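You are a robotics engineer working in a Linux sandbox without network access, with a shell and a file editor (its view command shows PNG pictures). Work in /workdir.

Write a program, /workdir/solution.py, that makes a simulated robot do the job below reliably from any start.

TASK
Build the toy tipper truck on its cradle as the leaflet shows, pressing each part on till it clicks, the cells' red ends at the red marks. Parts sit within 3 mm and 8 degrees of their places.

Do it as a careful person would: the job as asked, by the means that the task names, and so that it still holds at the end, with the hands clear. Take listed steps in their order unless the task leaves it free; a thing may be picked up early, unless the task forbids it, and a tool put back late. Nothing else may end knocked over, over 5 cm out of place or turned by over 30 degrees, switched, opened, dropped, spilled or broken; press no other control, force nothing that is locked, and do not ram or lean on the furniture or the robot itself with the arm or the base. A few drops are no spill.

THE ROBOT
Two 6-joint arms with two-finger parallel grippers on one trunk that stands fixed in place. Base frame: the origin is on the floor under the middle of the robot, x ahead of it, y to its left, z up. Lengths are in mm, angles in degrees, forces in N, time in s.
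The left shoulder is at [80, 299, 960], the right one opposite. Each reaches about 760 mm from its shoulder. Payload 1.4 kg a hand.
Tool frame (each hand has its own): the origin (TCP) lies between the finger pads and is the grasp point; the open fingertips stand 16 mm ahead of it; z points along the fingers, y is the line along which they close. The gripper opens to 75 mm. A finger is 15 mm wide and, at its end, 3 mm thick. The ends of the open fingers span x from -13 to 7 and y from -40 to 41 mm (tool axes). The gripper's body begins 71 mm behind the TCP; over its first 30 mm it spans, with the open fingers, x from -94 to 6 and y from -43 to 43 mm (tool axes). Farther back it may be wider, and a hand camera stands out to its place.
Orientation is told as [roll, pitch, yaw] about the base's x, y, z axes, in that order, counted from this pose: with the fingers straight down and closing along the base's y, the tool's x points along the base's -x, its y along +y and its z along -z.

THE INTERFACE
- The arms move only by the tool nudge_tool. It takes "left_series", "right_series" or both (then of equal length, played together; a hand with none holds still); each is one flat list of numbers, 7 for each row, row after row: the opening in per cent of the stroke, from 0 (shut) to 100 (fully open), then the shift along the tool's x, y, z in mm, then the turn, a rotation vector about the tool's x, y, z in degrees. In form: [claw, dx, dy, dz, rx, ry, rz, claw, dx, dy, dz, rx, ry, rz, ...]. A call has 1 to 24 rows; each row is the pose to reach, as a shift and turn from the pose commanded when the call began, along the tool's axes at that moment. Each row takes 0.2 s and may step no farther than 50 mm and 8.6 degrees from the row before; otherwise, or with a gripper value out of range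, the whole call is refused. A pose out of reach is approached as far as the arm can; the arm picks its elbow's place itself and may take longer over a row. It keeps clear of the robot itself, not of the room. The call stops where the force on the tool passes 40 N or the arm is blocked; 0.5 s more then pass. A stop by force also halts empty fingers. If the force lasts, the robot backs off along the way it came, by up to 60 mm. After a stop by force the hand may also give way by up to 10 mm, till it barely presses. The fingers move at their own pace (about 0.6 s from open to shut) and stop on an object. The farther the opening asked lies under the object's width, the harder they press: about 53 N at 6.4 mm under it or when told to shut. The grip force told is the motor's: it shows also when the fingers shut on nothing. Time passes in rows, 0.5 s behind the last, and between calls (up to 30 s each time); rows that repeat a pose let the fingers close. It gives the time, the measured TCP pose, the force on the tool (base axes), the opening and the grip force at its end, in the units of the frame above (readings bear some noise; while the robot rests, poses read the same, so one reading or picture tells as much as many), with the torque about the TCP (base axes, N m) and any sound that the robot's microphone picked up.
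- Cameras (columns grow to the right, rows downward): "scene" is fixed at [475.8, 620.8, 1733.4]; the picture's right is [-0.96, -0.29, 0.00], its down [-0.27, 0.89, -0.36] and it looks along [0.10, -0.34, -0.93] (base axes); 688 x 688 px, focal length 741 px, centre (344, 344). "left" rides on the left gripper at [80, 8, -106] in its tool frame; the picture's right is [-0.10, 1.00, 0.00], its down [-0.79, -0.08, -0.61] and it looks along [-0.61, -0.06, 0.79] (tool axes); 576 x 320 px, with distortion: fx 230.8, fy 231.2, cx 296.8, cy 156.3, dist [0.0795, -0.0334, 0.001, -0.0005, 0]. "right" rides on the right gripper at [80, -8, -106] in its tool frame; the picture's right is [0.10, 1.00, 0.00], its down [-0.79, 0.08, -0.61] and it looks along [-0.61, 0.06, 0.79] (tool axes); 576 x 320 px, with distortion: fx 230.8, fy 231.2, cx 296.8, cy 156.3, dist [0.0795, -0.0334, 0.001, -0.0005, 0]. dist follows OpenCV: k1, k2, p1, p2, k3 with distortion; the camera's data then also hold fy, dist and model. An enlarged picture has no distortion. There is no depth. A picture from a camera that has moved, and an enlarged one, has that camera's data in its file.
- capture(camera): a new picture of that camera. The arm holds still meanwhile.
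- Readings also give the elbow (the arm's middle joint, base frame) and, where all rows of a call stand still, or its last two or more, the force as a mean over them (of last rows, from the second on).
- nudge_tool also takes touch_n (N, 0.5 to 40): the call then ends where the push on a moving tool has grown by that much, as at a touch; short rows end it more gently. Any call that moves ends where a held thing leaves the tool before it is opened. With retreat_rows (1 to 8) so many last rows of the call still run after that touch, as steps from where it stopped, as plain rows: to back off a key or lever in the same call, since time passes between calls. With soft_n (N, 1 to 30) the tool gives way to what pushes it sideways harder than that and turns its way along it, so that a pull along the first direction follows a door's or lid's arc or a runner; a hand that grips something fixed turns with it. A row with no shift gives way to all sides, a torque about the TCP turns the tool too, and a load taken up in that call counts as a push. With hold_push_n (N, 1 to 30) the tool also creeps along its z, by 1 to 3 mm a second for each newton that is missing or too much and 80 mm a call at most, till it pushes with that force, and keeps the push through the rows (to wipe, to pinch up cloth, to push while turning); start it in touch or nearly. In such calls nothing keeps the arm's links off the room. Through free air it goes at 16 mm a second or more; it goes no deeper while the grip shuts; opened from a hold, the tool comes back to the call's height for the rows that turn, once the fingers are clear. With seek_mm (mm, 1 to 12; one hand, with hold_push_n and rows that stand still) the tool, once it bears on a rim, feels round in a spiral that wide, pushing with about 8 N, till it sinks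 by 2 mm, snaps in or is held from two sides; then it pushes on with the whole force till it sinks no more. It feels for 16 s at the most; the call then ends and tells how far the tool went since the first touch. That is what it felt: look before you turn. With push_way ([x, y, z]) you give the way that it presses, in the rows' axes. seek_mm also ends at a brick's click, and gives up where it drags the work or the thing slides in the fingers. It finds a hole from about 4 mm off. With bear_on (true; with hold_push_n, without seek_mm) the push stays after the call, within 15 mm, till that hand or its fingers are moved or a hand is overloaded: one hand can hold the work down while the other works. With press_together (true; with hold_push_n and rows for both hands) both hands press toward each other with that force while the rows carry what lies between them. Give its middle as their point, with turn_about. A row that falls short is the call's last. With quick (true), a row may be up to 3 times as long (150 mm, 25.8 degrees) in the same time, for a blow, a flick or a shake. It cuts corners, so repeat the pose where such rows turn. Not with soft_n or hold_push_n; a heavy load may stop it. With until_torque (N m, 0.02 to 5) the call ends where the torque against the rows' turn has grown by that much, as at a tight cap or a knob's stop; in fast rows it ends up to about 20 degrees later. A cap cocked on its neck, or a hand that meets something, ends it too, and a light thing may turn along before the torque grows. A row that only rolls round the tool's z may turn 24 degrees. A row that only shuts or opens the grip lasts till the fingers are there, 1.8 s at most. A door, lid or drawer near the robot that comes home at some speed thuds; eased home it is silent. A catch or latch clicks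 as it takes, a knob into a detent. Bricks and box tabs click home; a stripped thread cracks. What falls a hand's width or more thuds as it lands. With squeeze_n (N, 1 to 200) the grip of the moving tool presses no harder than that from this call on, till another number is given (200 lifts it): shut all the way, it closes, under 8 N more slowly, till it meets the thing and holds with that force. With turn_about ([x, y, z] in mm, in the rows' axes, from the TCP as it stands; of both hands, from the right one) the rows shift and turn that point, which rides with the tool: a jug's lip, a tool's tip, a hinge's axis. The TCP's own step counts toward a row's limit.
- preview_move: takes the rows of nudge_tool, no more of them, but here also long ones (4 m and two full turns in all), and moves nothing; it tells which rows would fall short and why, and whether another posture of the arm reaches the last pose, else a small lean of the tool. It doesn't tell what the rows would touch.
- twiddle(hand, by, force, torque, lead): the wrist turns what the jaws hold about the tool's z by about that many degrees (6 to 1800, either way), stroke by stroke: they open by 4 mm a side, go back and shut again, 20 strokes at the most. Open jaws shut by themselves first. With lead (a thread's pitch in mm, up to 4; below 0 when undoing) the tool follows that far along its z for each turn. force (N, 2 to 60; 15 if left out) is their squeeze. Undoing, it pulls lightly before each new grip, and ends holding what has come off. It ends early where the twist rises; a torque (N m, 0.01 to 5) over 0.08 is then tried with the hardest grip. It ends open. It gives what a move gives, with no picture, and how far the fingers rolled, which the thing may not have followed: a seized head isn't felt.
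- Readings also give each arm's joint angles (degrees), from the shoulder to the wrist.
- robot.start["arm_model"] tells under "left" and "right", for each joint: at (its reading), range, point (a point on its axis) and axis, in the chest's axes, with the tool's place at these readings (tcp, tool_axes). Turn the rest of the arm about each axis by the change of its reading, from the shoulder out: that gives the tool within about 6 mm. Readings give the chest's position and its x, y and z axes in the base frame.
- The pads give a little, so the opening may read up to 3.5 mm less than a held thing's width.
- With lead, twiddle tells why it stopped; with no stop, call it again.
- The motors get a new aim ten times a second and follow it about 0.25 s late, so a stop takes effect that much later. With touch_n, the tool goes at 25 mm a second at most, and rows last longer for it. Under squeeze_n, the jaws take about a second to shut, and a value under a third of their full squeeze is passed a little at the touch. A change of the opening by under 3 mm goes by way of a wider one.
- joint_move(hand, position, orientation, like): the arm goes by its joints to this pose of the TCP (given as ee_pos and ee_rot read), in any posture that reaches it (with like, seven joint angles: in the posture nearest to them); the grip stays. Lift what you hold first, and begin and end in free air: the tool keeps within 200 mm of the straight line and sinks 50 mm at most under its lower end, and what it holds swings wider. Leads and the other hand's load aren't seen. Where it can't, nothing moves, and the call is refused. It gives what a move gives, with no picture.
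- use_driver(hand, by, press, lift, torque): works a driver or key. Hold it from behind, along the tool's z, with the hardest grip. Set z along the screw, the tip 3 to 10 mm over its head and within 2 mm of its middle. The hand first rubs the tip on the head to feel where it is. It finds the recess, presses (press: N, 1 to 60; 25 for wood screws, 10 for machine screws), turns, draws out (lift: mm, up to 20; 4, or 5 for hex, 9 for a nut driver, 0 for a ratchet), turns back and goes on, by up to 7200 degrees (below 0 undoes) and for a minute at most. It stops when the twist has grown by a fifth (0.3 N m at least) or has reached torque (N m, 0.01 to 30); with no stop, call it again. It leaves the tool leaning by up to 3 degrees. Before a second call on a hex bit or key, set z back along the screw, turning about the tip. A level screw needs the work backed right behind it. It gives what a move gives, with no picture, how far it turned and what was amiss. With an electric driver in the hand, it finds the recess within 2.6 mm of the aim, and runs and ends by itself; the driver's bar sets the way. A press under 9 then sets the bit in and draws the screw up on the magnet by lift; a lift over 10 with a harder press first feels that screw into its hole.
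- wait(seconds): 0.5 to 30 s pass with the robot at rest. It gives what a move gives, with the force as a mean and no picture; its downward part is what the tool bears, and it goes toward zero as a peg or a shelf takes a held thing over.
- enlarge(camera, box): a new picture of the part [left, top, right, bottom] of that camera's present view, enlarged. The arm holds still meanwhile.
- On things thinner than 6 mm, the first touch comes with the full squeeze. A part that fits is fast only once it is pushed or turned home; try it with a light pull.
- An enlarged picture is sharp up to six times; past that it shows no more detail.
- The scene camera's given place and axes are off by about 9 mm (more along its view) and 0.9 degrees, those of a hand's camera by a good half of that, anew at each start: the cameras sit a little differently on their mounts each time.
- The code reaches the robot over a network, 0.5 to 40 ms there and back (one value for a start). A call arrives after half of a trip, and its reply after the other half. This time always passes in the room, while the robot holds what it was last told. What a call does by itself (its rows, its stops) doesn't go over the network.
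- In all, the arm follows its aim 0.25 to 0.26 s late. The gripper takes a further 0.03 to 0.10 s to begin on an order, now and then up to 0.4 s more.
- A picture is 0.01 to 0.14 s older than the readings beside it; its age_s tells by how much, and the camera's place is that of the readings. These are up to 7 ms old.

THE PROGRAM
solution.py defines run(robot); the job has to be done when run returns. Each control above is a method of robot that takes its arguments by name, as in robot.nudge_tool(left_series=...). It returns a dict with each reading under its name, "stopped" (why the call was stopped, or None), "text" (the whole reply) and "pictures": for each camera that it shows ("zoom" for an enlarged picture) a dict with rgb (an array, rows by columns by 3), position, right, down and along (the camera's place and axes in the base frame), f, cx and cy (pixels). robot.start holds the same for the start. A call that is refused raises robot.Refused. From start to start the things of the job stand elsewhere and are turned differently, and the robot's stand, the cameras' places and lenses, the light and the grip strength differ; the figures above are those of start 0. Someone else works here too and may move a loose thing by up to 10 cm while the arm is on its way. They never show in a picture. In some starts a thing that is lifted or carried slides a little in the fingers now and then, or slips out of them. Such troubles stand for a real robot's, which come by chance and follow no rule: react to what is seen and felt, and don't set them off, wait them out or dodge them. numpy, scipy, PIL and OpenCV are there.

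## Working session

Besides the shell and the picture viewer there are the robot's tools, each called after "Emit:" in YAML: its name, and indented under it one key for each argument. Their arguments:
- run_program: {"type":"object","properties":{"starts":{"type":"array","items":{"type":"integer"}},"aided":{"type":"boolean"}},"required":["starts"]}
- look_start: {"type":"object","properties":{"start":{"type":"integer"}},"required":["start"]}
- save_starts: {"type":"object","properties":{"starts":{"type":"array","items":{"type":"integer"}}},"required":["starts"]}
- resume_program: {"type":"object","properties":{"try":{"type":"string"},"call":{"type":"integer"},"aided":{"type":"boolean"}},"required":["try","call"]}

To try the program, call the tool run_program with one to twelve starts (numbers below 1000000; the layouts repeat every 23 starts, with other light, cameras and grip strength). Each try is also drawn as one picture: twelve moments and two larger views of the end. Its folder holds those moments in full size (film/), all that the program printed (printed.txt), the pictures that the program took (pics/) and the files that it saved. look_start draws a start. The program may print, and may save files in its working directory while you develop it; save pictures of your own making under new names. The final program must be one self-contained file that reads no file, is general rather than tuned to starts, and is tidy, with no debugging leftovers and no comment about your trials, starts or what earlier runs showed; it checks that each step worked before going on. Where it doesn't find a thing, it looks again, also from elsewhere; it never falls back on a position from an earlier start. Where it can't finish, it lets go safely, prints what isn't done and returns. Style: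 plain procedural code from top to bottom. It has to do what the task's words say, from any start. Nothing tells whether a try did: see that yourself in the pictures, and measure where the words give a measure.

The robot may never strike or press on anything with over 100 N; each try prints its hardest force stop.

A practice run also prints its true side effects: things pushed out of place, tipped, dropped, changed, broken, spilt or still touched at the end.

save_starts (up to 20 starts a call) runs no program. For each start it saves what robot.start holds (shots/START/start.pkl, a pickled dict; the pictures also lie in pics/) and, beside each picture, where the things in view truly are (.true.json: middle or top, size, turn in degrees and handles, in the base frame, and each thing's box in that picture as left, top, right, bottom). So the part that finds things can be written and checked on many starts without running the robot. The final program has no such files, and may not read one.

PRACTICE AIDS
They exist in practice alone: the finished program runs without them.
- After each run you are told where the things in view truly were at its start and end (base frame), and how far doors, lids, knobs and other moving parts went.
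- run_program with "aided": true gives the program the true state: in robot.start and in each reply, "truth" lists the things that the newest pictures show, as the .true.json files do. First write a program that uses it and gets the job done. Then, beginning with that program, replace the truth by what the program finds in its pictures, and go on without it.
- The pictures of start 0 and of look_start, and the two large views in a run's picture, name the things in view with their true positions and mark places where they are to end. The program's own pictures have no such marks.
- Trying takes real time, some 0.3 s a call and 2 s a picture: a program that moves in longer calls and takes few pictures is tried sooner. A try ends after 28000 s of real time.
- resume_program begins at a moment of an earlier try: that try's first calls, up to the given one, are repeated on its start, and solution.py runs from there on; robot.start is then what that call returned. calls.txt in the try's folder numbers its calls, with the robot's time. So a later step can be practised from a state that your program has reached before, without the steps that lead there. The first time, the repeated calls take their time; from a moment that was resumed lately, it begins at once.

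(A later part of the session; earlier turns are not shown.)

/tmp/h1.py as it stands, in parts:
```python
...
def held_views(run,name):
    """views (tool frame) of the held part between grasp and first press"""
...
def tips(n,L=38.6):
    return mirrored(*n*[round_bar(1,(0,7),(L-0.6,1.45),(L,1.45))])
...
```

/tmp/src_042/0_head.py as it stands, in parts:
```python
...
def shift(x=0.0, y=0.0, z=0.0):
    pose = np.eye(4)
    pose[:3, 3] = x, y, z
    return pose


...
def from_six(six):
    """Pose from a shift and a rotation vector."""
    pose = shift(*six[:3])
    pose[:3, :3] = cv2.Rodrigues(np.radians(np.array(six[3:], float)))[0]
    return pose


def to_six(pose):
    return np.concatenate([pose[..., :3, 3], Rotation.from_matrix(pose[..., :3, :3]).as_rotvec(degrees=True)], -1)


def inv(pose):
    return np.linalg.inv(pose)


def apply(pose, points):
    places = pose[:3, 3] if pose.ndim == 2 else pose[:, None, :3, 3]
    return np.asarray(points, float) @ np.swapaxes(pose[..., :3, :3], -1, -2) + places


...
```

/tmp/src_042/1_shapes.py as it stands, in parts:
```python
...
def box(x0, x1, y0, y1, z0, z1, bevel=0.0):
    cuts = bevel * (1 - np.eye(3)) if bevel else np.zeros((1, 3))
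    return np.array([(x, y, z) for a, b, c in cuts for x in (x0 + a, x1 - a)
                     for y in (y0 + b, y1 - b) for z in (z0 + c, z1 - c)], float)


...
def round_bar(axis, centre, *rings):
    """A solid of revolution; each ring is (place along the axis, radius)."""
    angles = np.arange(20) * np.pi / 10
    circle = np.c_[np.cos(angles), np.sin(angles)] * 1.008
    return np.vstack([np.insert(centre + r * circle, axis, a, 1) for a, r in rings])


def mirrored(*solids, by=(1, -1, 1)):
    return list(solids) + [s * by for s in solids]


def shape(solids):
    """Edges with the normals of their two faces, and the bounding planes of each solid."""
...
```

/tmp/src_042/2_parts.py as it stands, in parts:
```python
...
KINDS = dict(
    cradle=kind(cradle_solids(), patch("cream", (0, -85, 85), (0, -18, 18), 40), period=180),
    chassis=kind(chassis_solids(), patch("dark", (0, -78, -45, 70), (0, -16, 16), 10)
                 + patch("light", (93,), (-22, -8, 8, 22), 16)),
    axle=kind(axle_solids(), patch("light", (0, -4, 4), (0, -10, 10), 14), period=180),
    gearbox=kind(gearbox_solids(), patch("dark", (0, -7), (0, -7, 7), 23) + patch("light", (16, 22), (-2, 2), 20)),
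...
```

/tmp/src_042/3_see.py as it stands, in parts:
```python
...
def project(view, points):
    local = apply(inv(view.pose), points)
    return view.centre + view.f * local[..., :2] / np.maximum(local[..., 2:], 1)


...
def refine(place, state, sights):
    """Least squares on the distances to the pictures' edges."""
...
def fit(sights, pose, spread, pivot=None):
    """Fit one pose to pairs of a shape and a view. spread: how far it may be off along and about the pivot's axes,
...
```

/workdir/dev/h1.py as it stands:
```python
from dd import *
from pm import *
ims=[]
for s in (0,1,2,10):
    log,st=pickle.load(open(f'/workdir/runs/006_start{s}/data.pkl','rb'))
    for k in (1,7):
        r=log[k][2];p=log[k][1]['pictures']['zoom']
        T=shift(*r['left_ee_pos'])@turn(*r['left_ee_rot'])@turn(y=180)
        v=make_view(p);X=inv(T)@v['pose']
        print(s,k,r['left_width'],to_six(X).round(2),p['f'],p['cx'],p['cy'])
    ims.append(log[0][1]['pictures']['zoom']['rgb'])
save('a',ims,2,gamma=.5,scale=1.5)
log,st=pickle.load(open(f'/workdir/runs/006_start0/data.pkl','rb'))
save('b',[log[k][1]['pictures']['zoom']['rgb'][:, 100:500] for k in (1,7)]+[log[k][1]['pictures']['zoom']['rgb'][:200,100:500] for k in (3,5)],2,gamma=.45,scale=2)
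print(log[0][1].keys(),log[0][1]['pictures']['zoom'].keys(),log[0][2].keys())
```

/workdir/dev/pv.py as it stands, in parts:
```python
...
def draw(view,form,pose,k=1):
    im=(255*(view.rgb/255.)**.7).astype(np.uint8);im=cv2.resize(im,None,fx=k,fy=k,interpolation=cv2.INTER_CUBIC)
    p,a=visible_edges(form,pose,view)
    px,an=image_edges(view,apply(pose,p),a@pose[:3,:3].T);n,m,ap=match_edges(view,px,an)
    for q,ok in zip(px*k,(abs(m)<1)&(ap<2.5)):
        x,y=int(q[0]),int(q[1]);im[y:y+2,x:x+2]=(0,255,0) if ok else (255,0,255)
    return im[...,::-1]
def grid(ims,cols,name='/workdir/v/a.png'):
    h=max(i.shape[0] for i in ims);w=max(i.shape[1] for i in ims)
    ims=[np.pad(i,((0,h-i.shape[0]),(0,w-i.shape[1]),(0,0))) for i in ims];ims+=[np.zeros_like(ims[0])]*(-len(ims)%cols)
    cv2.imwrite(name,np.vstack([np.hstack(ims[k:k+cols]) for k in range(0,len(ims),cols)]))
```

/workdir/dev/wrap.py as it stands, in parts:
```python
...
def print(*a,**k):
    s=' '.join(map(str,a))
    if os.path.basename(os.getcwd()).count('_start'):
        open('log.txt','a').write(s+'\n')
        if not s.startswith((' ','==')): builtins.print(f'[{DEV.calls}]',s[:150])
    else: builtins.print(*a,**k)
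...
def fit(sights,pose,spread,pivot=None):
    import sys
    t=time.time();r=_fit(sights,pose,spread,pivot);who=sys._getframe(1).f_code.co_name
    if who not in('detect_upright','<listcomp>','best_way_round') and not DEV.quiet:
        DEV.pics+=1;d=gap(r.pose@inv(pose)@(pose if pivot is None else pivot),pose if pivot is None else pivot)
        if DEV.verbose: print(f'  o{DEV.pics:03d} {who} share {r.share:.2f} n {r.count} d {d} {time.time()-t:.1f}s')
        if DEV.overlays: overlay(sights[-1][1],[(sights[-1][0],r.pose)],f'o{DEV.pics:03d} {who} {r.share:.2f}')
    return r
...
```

View /workdir/v/a.png

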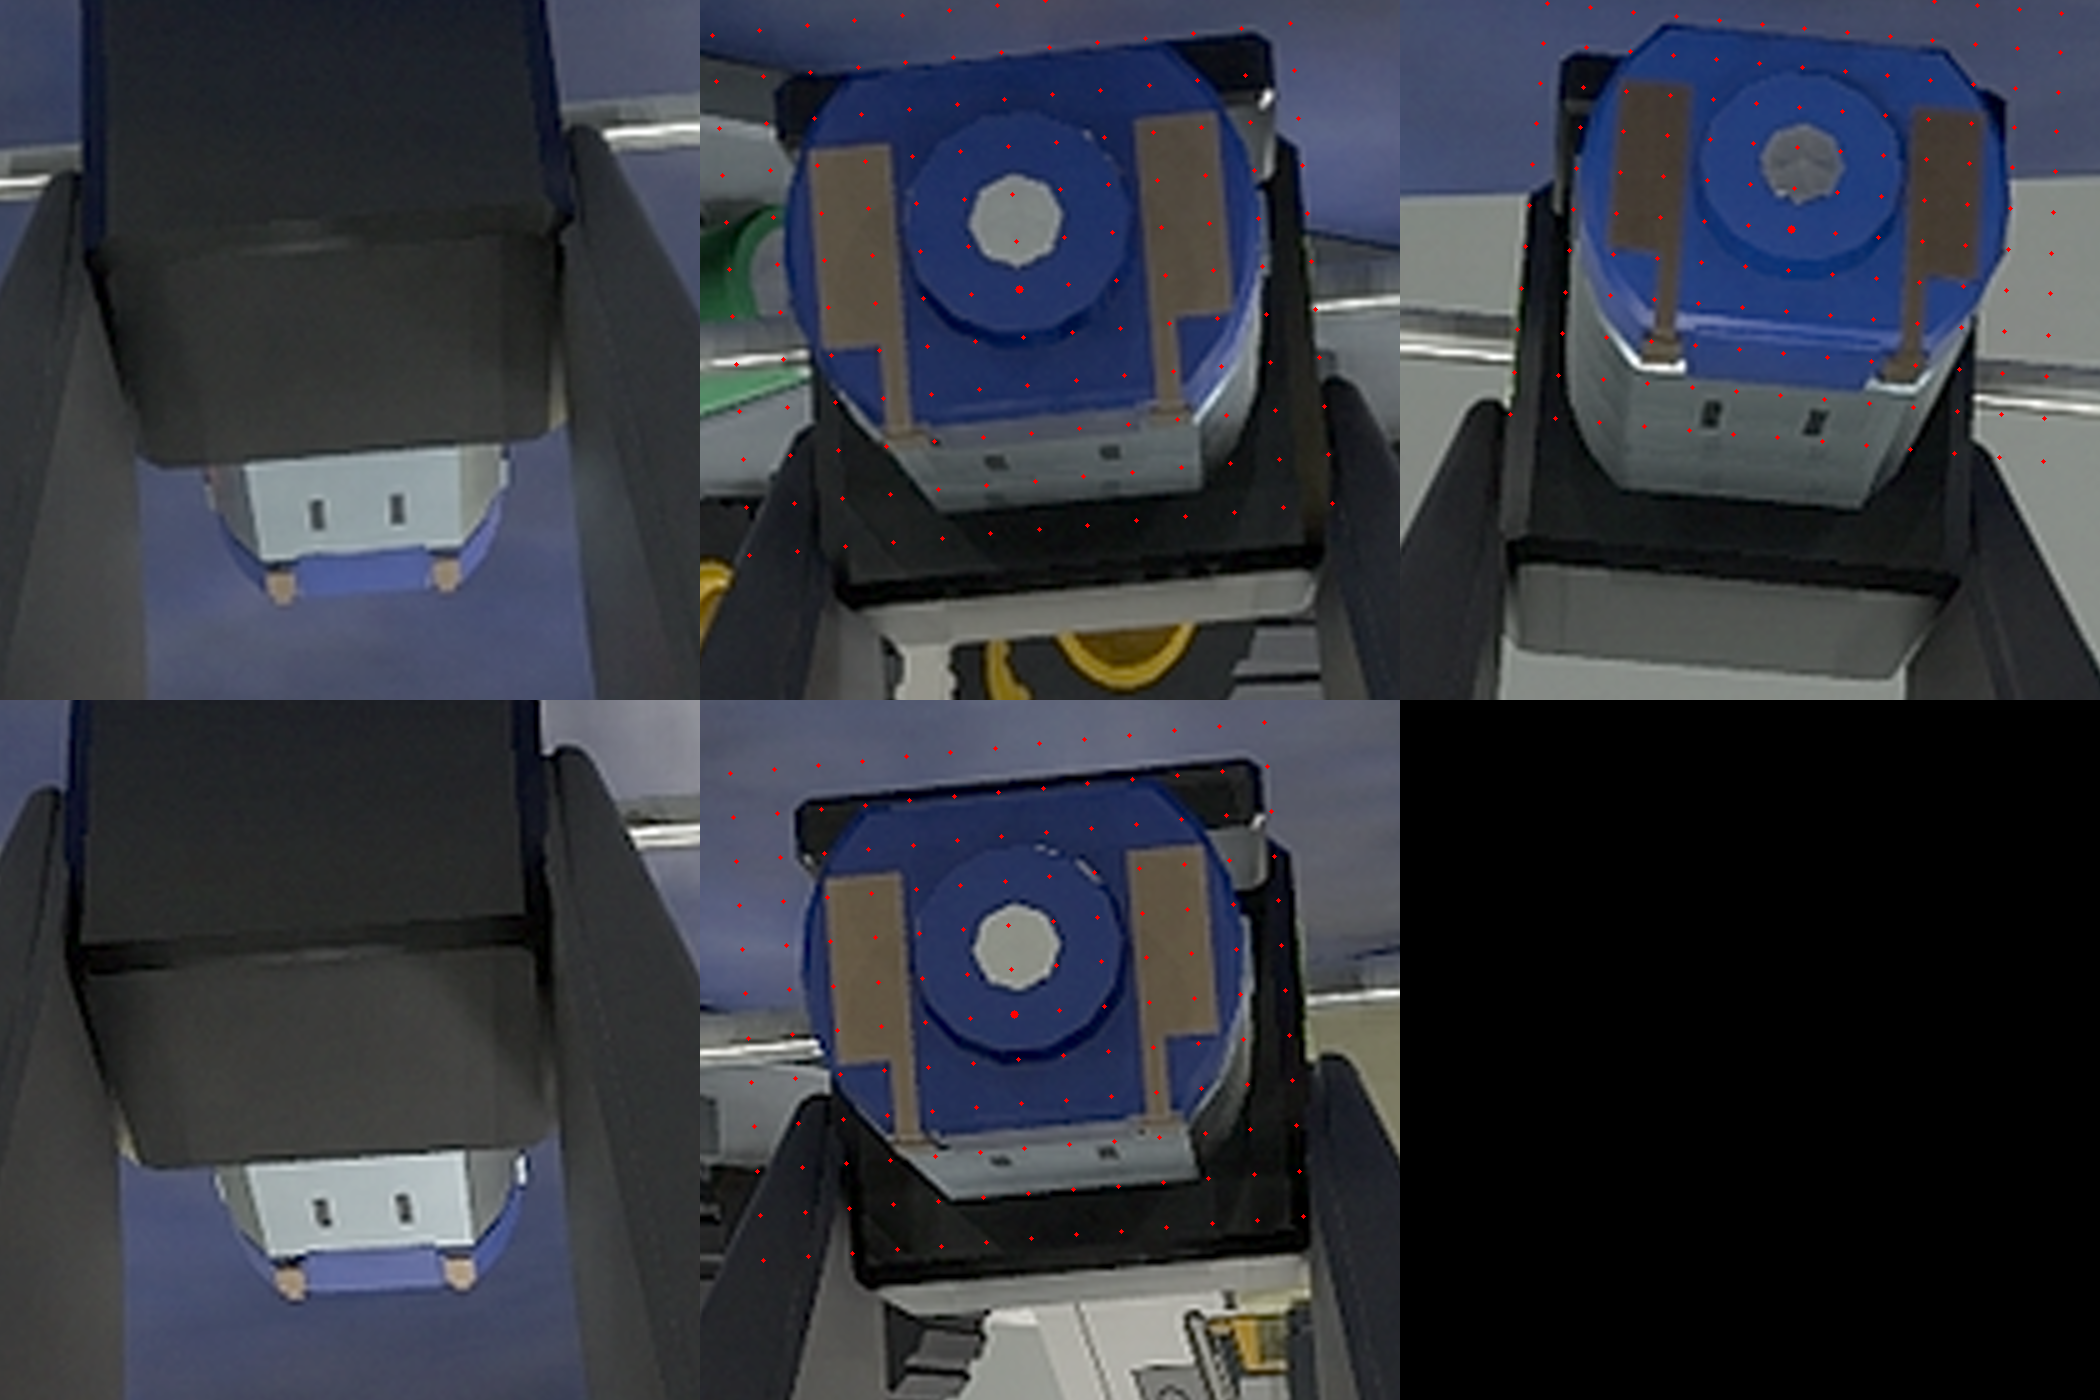

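```bash
cd /workdir; cat > /tmp/h4.py <<'E'
exec(open('/tmp/h1.py').read())
P=dict(x0=-13,x1=10,w=13,h=23.2,bev=1.2,px=24.2,pw=10.8,pt=2.8,zc=10.6,R=10,hh=7.5,xc=31.5,xe=35,br=4.6,bx=36.3,sr=1.9,t0=4.9,t1=8.1,tz=4,L=38.6,rr=1.45,tt=19)
def model(P):
    p=SimpleNamespace(**P)
    motor=round_bar(0,(0,p.zc),(p.x1,p.R),(p.xe,p.R));motor[:,2]=motor[:,2].clip(p.zc-p.hh,p.zc+p.hh)
    can=motor.copy();can[:,0]=can[:,0].clip(max=p.xc);cap=motor.copy();cap[:,0]=cap[:,0].clip(p.xc)
    return ([box(p.x0,p.x1,-p.w,p.w,0,p.h,p.bev),box(p.x1,p.px,-p.pw,p.pw,0,p.pt),can,cap,
      round_bar(0,(0,p.zc),(p.xe,p.br),(p.bx,p.br)),round_bar(0,(0,p.zc),(p.bx,p.sr),(p.bx+.1,p.sr)),
      round_bar(1,(0,7),(-13.3,4.1),(13.3,4.1)),round_bar(1,(0,7),(-p.L,p.rr),(p.L,p.rr))]
      +mirrored(box(p.xe,p.xe+.1,p.t0,p.t1,p.zc-p.tz,p.zc+p.tz),*3*[round_bar(1,(0,7),(p.L-.1,p.rr),(p.L,p.rr))]))
form=shape(model(P));V=[]
for run in ['043_start19','043_start37','043_start22','043_start17','041_start12','041_start13','041_start15','040_start34','039_start4','039_start6','039_start7','038_start31','038_start48']:
  try: H=held_views(run,'gearbox')
  except Exception as e: print(run,repr(e));continue
  for g,ih,vs,tries in H:
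    if not vs: continue
    c,v=vs[0];r=fit([(form,v)],ih,(4,0.8,4,1.5,6,1.5),pads)
    print(run,g[2:4],tries,f'{r.share:.2f}',to_six(inv(ih)@r.pose));V.append([v,r.pose])
def score(P,keep=False):
    form=shape(model(P));s=0
    for e in V:
        v,pose=e;ax=np.diag([1.,1,1,1,1,1]);pv=pose@shift(0,0,10)
        r=refine(lambda st:pv@from_six(ax@st)@inv(pv)@pose,np.zeros(6),[(form,v)]);s+=r.share
        if keep: e[1]=r.pose
    return s/len(V)
best=score(P,True);print(best)
for step in (0.5,0.25,0.12):
    for k in P:
        if k in('tt','w'): continue
        for sg in (1,-1):
            moved=False
            while True:
                Q={**P,k:P[k]+sg*step};s=score(Q)
                if s>best+0.001: P,best,moved=Q,s,True
                else: break
            if moved: break
    best=score(P,True);print(step,round(best,3),{k:round(v,2) for k,v in P.items()},flush=True)
form=shape(model(P));grid([draw(v,form,p,2)[100:560,300:850] for v,p in V[:12]],4)
pickle.dump(P,open('/tmp/gb.pkl','wb'))
E
time timeout 560 python3 /tmp/h4.py
```

```text
043_start19 (-0.0, 20.0) [] 0.54 [ 0.9 -0.2 -0.8 -0.4  0.  -1.3]
043_start19 (180.0, 48.0) [True] 0.46 [ 0.3 -0.1 -0.   0.1 -0.3  0.3]
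043_start37 (180.0, 40.0) [True] 0.49 [-0.1 -0.2  0.2 -0.3 -0.3  0.6]
043_start22 (-0.0, 20.0) [] 0.60 [ 1.   0.4 -0.4  1.1 -0.4  1. ]
043_start22 (180.0, 48.0) [False, False, False, False, False, True] 0.48 [-2.   0.4 -1.3  0.4 -5.6 -0.6]
043_start17 (-0.0, 20.0) [] 0.51 [ 1.  -0.1 -0.6 -0.1 -0.2 -0.2]
043_start17 (180.0, 48.0) [True] 0.49 [ 0.1  0.2  0.6  0.4 -1.  -0.8]
041_start12 (-0.0, 20.0) [] 0.54 [ 0.3  0.   0.   0.1  0.  -0. ]
041_start12 (180.0, 48.0) [True] 0.50 [ 1.   0.   0.3 -0.1 -0.5 -0.4]
041_start13 (-0.0, 20.0) [] 0.58 [ 1.  -0.1 -0.7 -0.  -0.4  0.4]
041_start13 (180.0, 48.0) [True] 0.51 [ 0.1  0.1  0.3  0.3 -0.3 -0.8]
041_start15 (-0.0, 20.0) [] 0.52 [ 0.8  0.1  0.2  0.3 -0.1  0.2]
041_start15 (180.0, 48.0) [True] 0.50 [ 0.4 -0.2  0.7 -0.3 -0.4  0.2]
0.5162992326114764
0.5 0.559 {'x0': -13, 'x1': 10, 'w': 13, 'h': 23.2, 'bev': 1.2, 'px': 24.2, 'pw': 11.3, 'pt': 3.3, 'zc': 11.1, 'R': 10, 'hh': 7.0, 'xc': 32.0, 'xe': 35.5, 'br': 4.6, 'bx': 37.3, 'sr': 1.9, 't0': 4.9, 't1': 8.6, 'tz': 4, 'L': 38.6, 'rr': 1.45, 'tt': 19}
0.25 0.576 {'x0': -13, 'x1': 10, 'w': 13, 'h': 23.2, 'bev': 1.2, 'px': 24.2, 'pw': 11.55, 'pt': 3.3, 'zc': 11.1, 'R': 10, 'hh': 7.0, 'xc': 32.0, 'xe': 35.5, 'br': 4.6, 'bx': 37.3, 'sr': 1.9, 't0': 5.15, 't1': 8.6, 'tz': 4.25, 'L': 38.85, 'rr': 1.45, 'tt': 19}
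0.12 0.583 {'x0': -13, 'x1': 10, 'w': 13, 'h': 23.32, 'bev': 1.2, 'px': 24.2, 'pw': 11.55, 'pt': 3.3, 'zc': 11.1, 'R': 10.12, 'hh': 7.0, 'xc': 32.0, 'xe': 35.5, 'br': 4.48, 'bx': 37.3, 'sr': 1.9, 't0': 5.03, 't1': 8.6, 'tz': 4.25, 'L': 38.85, 'rr': 1.45, 'tt': 19}
real	0m40.734s
user	0m43.926s
sys	0m0.556s
```

View /workdir/v/a.png

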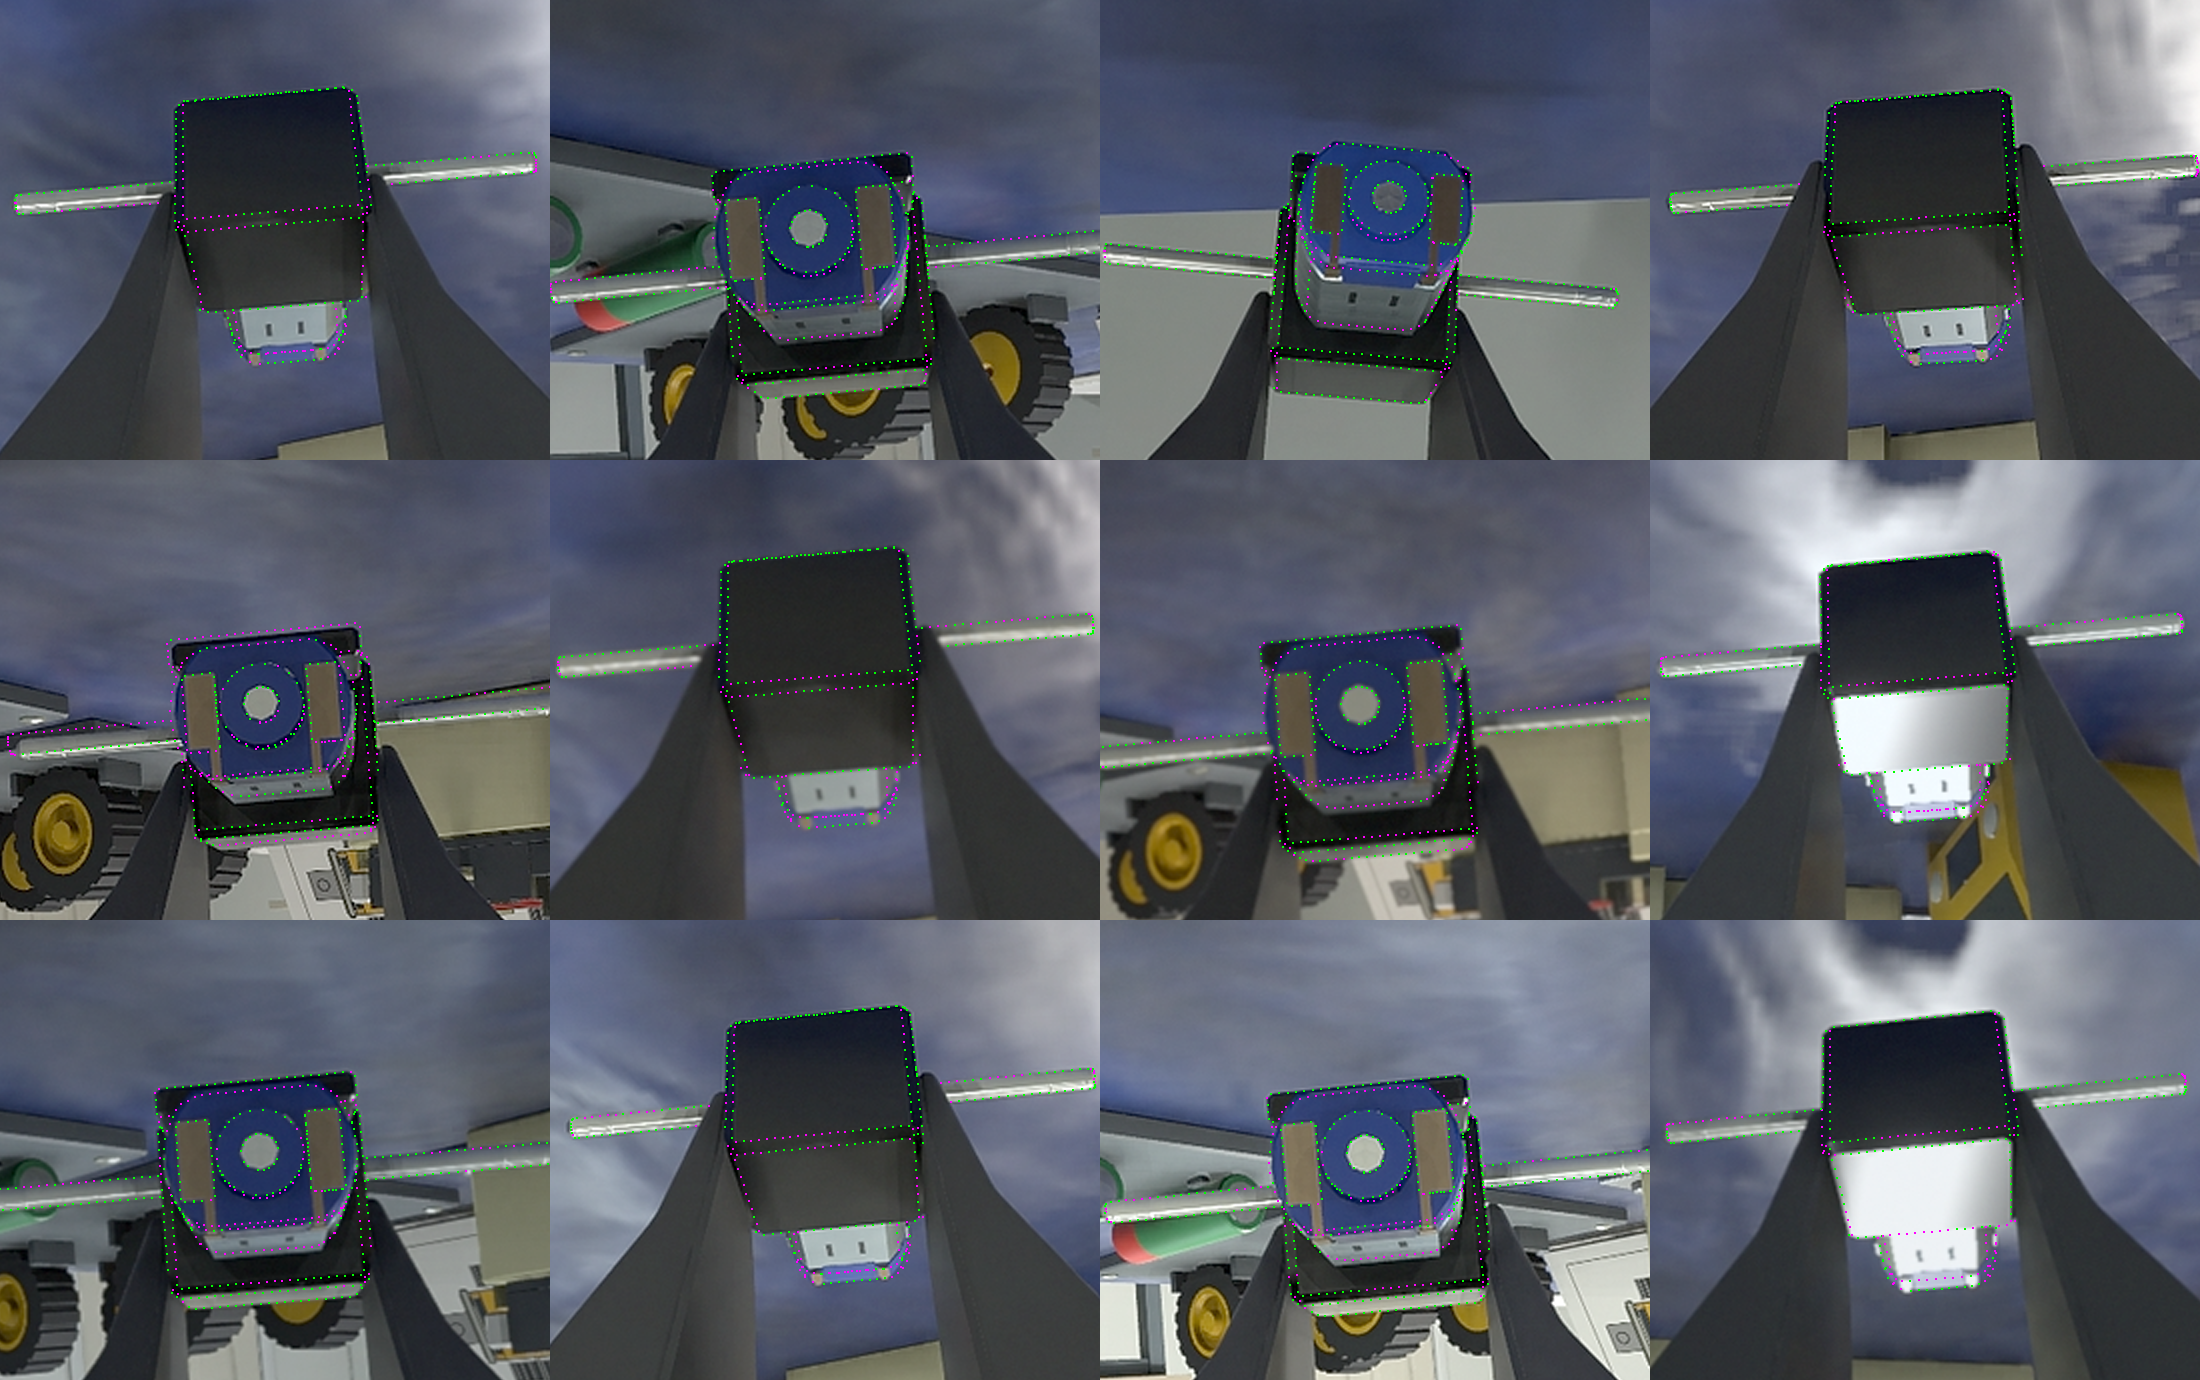

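```bash
cd /workdir; python3 - <<'E'
s=open('/tmp/h4.py').read()
s=s.replace("zc=10.6,R=10,hh=7.5,xc=31.5,xe=35,br=4.6,bx=36.3,sr=1.9,t0=4.9,t1=8.1,tz=4,L=38.6,rr=1.45,tt=19","zc=11.1,R=10,zb=3.5,zt=18.7,xc=30.8,xe=34.5,br=4.5,bx=36.3,sr=1.9,t0=5,t1=8.5,tz=4.2,L=38.7,rr=1.45,tt=19").replace("pw=10.8,pt=2.8","pw=11.4,pt=3.3").replace("clip(p.zc-p.hh,p.zc+p.hh)","clip(p.zb,p.zt)")
s=s.replace("for step in (0.5,0.25,0.12):","for step in (0.6,0.4,0.25,0.25,0.12):\n    for e in V:\n        r=fit([(shape(model(P)),e[0])],e[1],(3,0.8,3,1,4,1),e[1]@shift(0,0,10));e[1]=r.pose\n    best=score(P,True)")
s=s.replace("if k in('tt','w')","if k in('tt','w','L')").replace("best+0.001","best+0.0005")
s=s.replace("'043_start17',","'043_start17','041_start14',")
open('/tmp/h4.py','w').write(s)
E
time timeout 560 python3 /tmp/h4.py | tail -6
```

```text
0.5771359261324039
0.6 0.592 {'x0': -13, 'x1': 10, 'w': 13, 'h': 23.2, 'bev': 1.2, 'px': 23.6, 'pw': 11.4, 'pt': 3.3, 'zc': 11.1, 'R': 10, 'zb': 4.1, 'zt': 19.3, 'xc': 30.2, 'xe': 34.5, 'br': 4.5, 'bx': 36.3, 'sr': 1.9, 't0': 5, 't1': 8.5, 'tz': 4.2, 'L': 38.7, 'rr': 1.45, 'tt': 19}
0.4 0.629 {'x0': -13, 'x1': 10, 'w': 13, 'h': 23.2, 'bev': 1.2, 'px': 23.6, 'pw': 11.4, 'pt': 3.3, 'zc': 11.1, 'R': 10, 'zb': 3.7, 'zt': 18.9, 'xc': 28.2, 'xe': 34.1, 'br': 4.5, 'bx': 35.9, 'sr': 1.9, 't0': 5, 't1': 8.5, 'tz': 4.2, 'L': 38.7, 'rr': 1.45, 'tt': 19}
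0.25 0.634 {'x0': -13, 'x1': 10, 'w': 13, 'h': 23.2, 'bev': 1.2, 'px': 23.35, 'pw': 11.4, 'pt': 3.3, 'zc': 11.1, 'R': 10, 'zb': 3.7, 'zt': 18.9, 'xc': 28.2, 'xe': 34.1, 'br': 4.5, 'bx': 35.9, 'sr': 1.9, 't0': 5, 't1': 8.5, 'tz': 4.2, 'L': 38.7, 'rr': 1.45, 'tt': 19}
0.25 0.634 {'x0': -13, 'x1': 10, 'w': 13, 'h': 23.2, 'bev': 1.2, 'px': 23.35, 'pw': 11.4, 'pt': 3.3, 'zc': 11.1, 'R': 10, 'zb': 3.7, 'zt': 18.9, 'xc': 28.2, 'xe': 34.1, 'br': 4.5, 'bx': 35.65, 'sr': 1.9, 't0': 5, 't1': 8.5, 'tz': 4.2, 'L': 38.7, 'rr': 1.45, 'tt': 19}
0.12 0.641 {'x0': -13, 'x1': 10, 'w': 13, 'h': 23.2, 'bev': 1.2, 'px': 23.35, 'pw': 11.52, 'pt': 3.3, 'zc': 11.1, 'R': 10, 'zb': 3.7, 'zt': 18.9, 'xc': 28.2, 'xe': 34.1, 'br': 4.5, 'bx': 35.65, 'sr': 1.9, 't0': 5.12, 't1': 8.62, 'tz': 4.2, 'L': 38.7, 'rr': 1.45, 'tt': 19}
real	1m10.551s
user	1m19.492s
sys	0m0.951s
```

View /workdir/v/a.png

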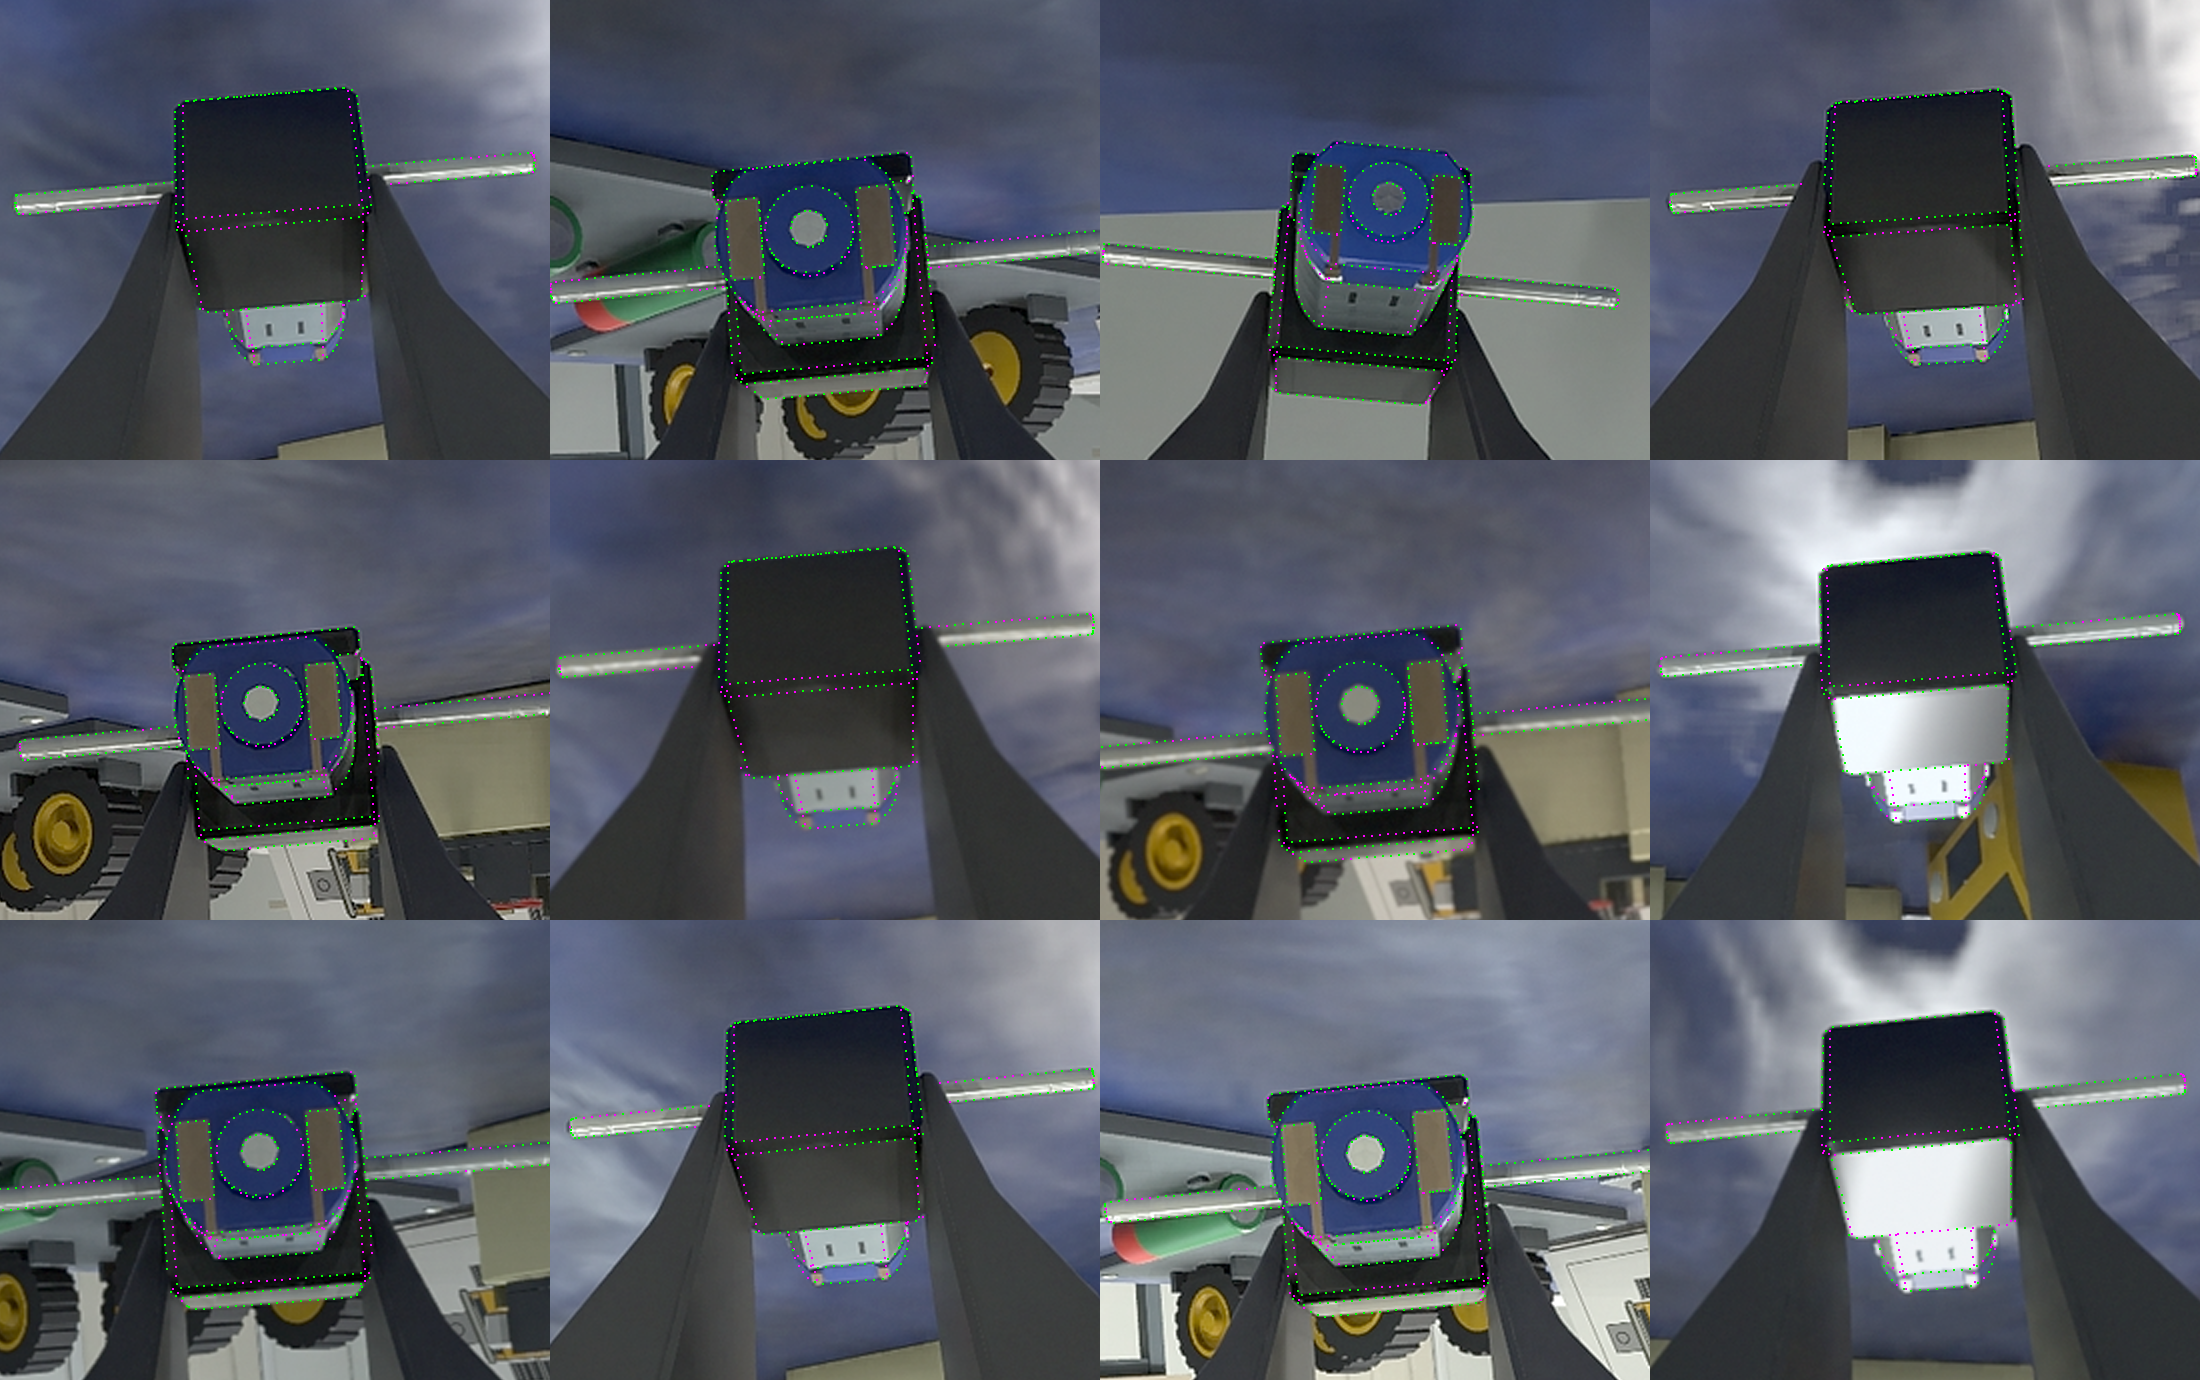

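```bash
cd /workdir; cat > /tmp/h5.py <<'E'
exec(open('/tmp/h1.py').read())
name='axle';ims=[]
base=KINDS[name].form.solids;form=shape(base+tips(3))
for run in ['043_start19','043_start37','043_start22','043_start17','041_start12','041_start13']:
  for g,ih,vs,tries in held_views(run,name)[-1:]:
   for c,v in (vs[0],vs[-1]):
    r=fit([(form,v)],ih,(4,0.8,4,1.5,9,1.5),pads)
    print(run,g,tries,f'{r.share:.2f}',to_six(inv(ih)@r.pose))
    p=project(v,apply(r.pose,[(0,12,7)]))[0].astype(int)
    k=3;im=draw(v,form,r.pose,k)
    im=im[max(p[1]*k-180,0):p[1]*k+180,max(p[0]*k-350,0):p[0]*k+350];ims.append(im)
grid(ims,3)
E
python3 /tmp/h5.py
```

```text
043_start19 ('axle', array([-6. ,  0. ,  8.5]), -0.0, 28.0, 'None') [True] 0.59 [-0.2  0.2  0.   0.8  0.2  0.1]
043_start19 ('axle', array([-6. ,  0. ,  8.5]), -0.0, 28.0, 'None') [True] 0.57 [ 0.6 -0.1 -0.  -0.1 -7.7 -0.4]
043_start37 ('axle', array([ 6. , -0. ,  8.5]), 180.0, 28.0, 'None') [True] 0.53 [-0.   0.1  0.7  0.2 -0.5 -0.7]
043_start37 ('axle', array([ 6. , -0. ,  8.5]), 180.0, 28.0, 'None') [True] 0.61 [-0.7  0.   1.   0.2  8.3  0.1]
043_start22 ('axle', array([-6. ,  0. ,  8.5]), -0.0, 28.0, 'None') [False, False, False, False, False, True] 0.62 [ 3.7  0.1 -1.7  0.1  0.1  1.3]
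043_start22 ('axle', array([-6. ,  0. ,  8.5]), -0.0, 28.0, 'None') [False, False, False, False, False, True] 0.57 [ 4.7 -0.  -1.7 -0.2 -8.1  0.6]
043_start17 ('axle', array([-6. ,  0. ,  8.5]), -0.0, 28.0, 'None') [True] 0.60 [ 0.1 -0.  -0.1  0.3  1.  -0.2]
043_start17 ('axle', array([-6. ,  0. ,  8.5]), -0.0, 28.0, 'None') [True] 0.54 [ 0.3 -0.1  0.2  0.4 -7.1  0.2]
041_start12 ('axle', array([-6. ,  0. ,  8.5]), -0.0, 28.0, 'None') [False] 0.64 [-0.1  0.   0.   0.   0.3  0.1]
041_start12 ('axle', array([-6. ,  0. ,  8.5]), -0.0, 28.0, 'None') [False] 0.56 [ 0.5  0.1  0.1  0.1 -7.7  0.1]
041_start13 ('axle', array([-6. ,  0. ,  8.5]), -0.0, 28.0, 'None') [True] 0.66 [-0.2  0.1  0.2  0.2  0.4  0.9]
041_start13 ('axle', array([-6. ,  0. ,  8.5]), -0.0, 28.0, 'None') [True] 0.58 [ 0.6 -0.   0.2 -0.1 -8.1  0.3]
```

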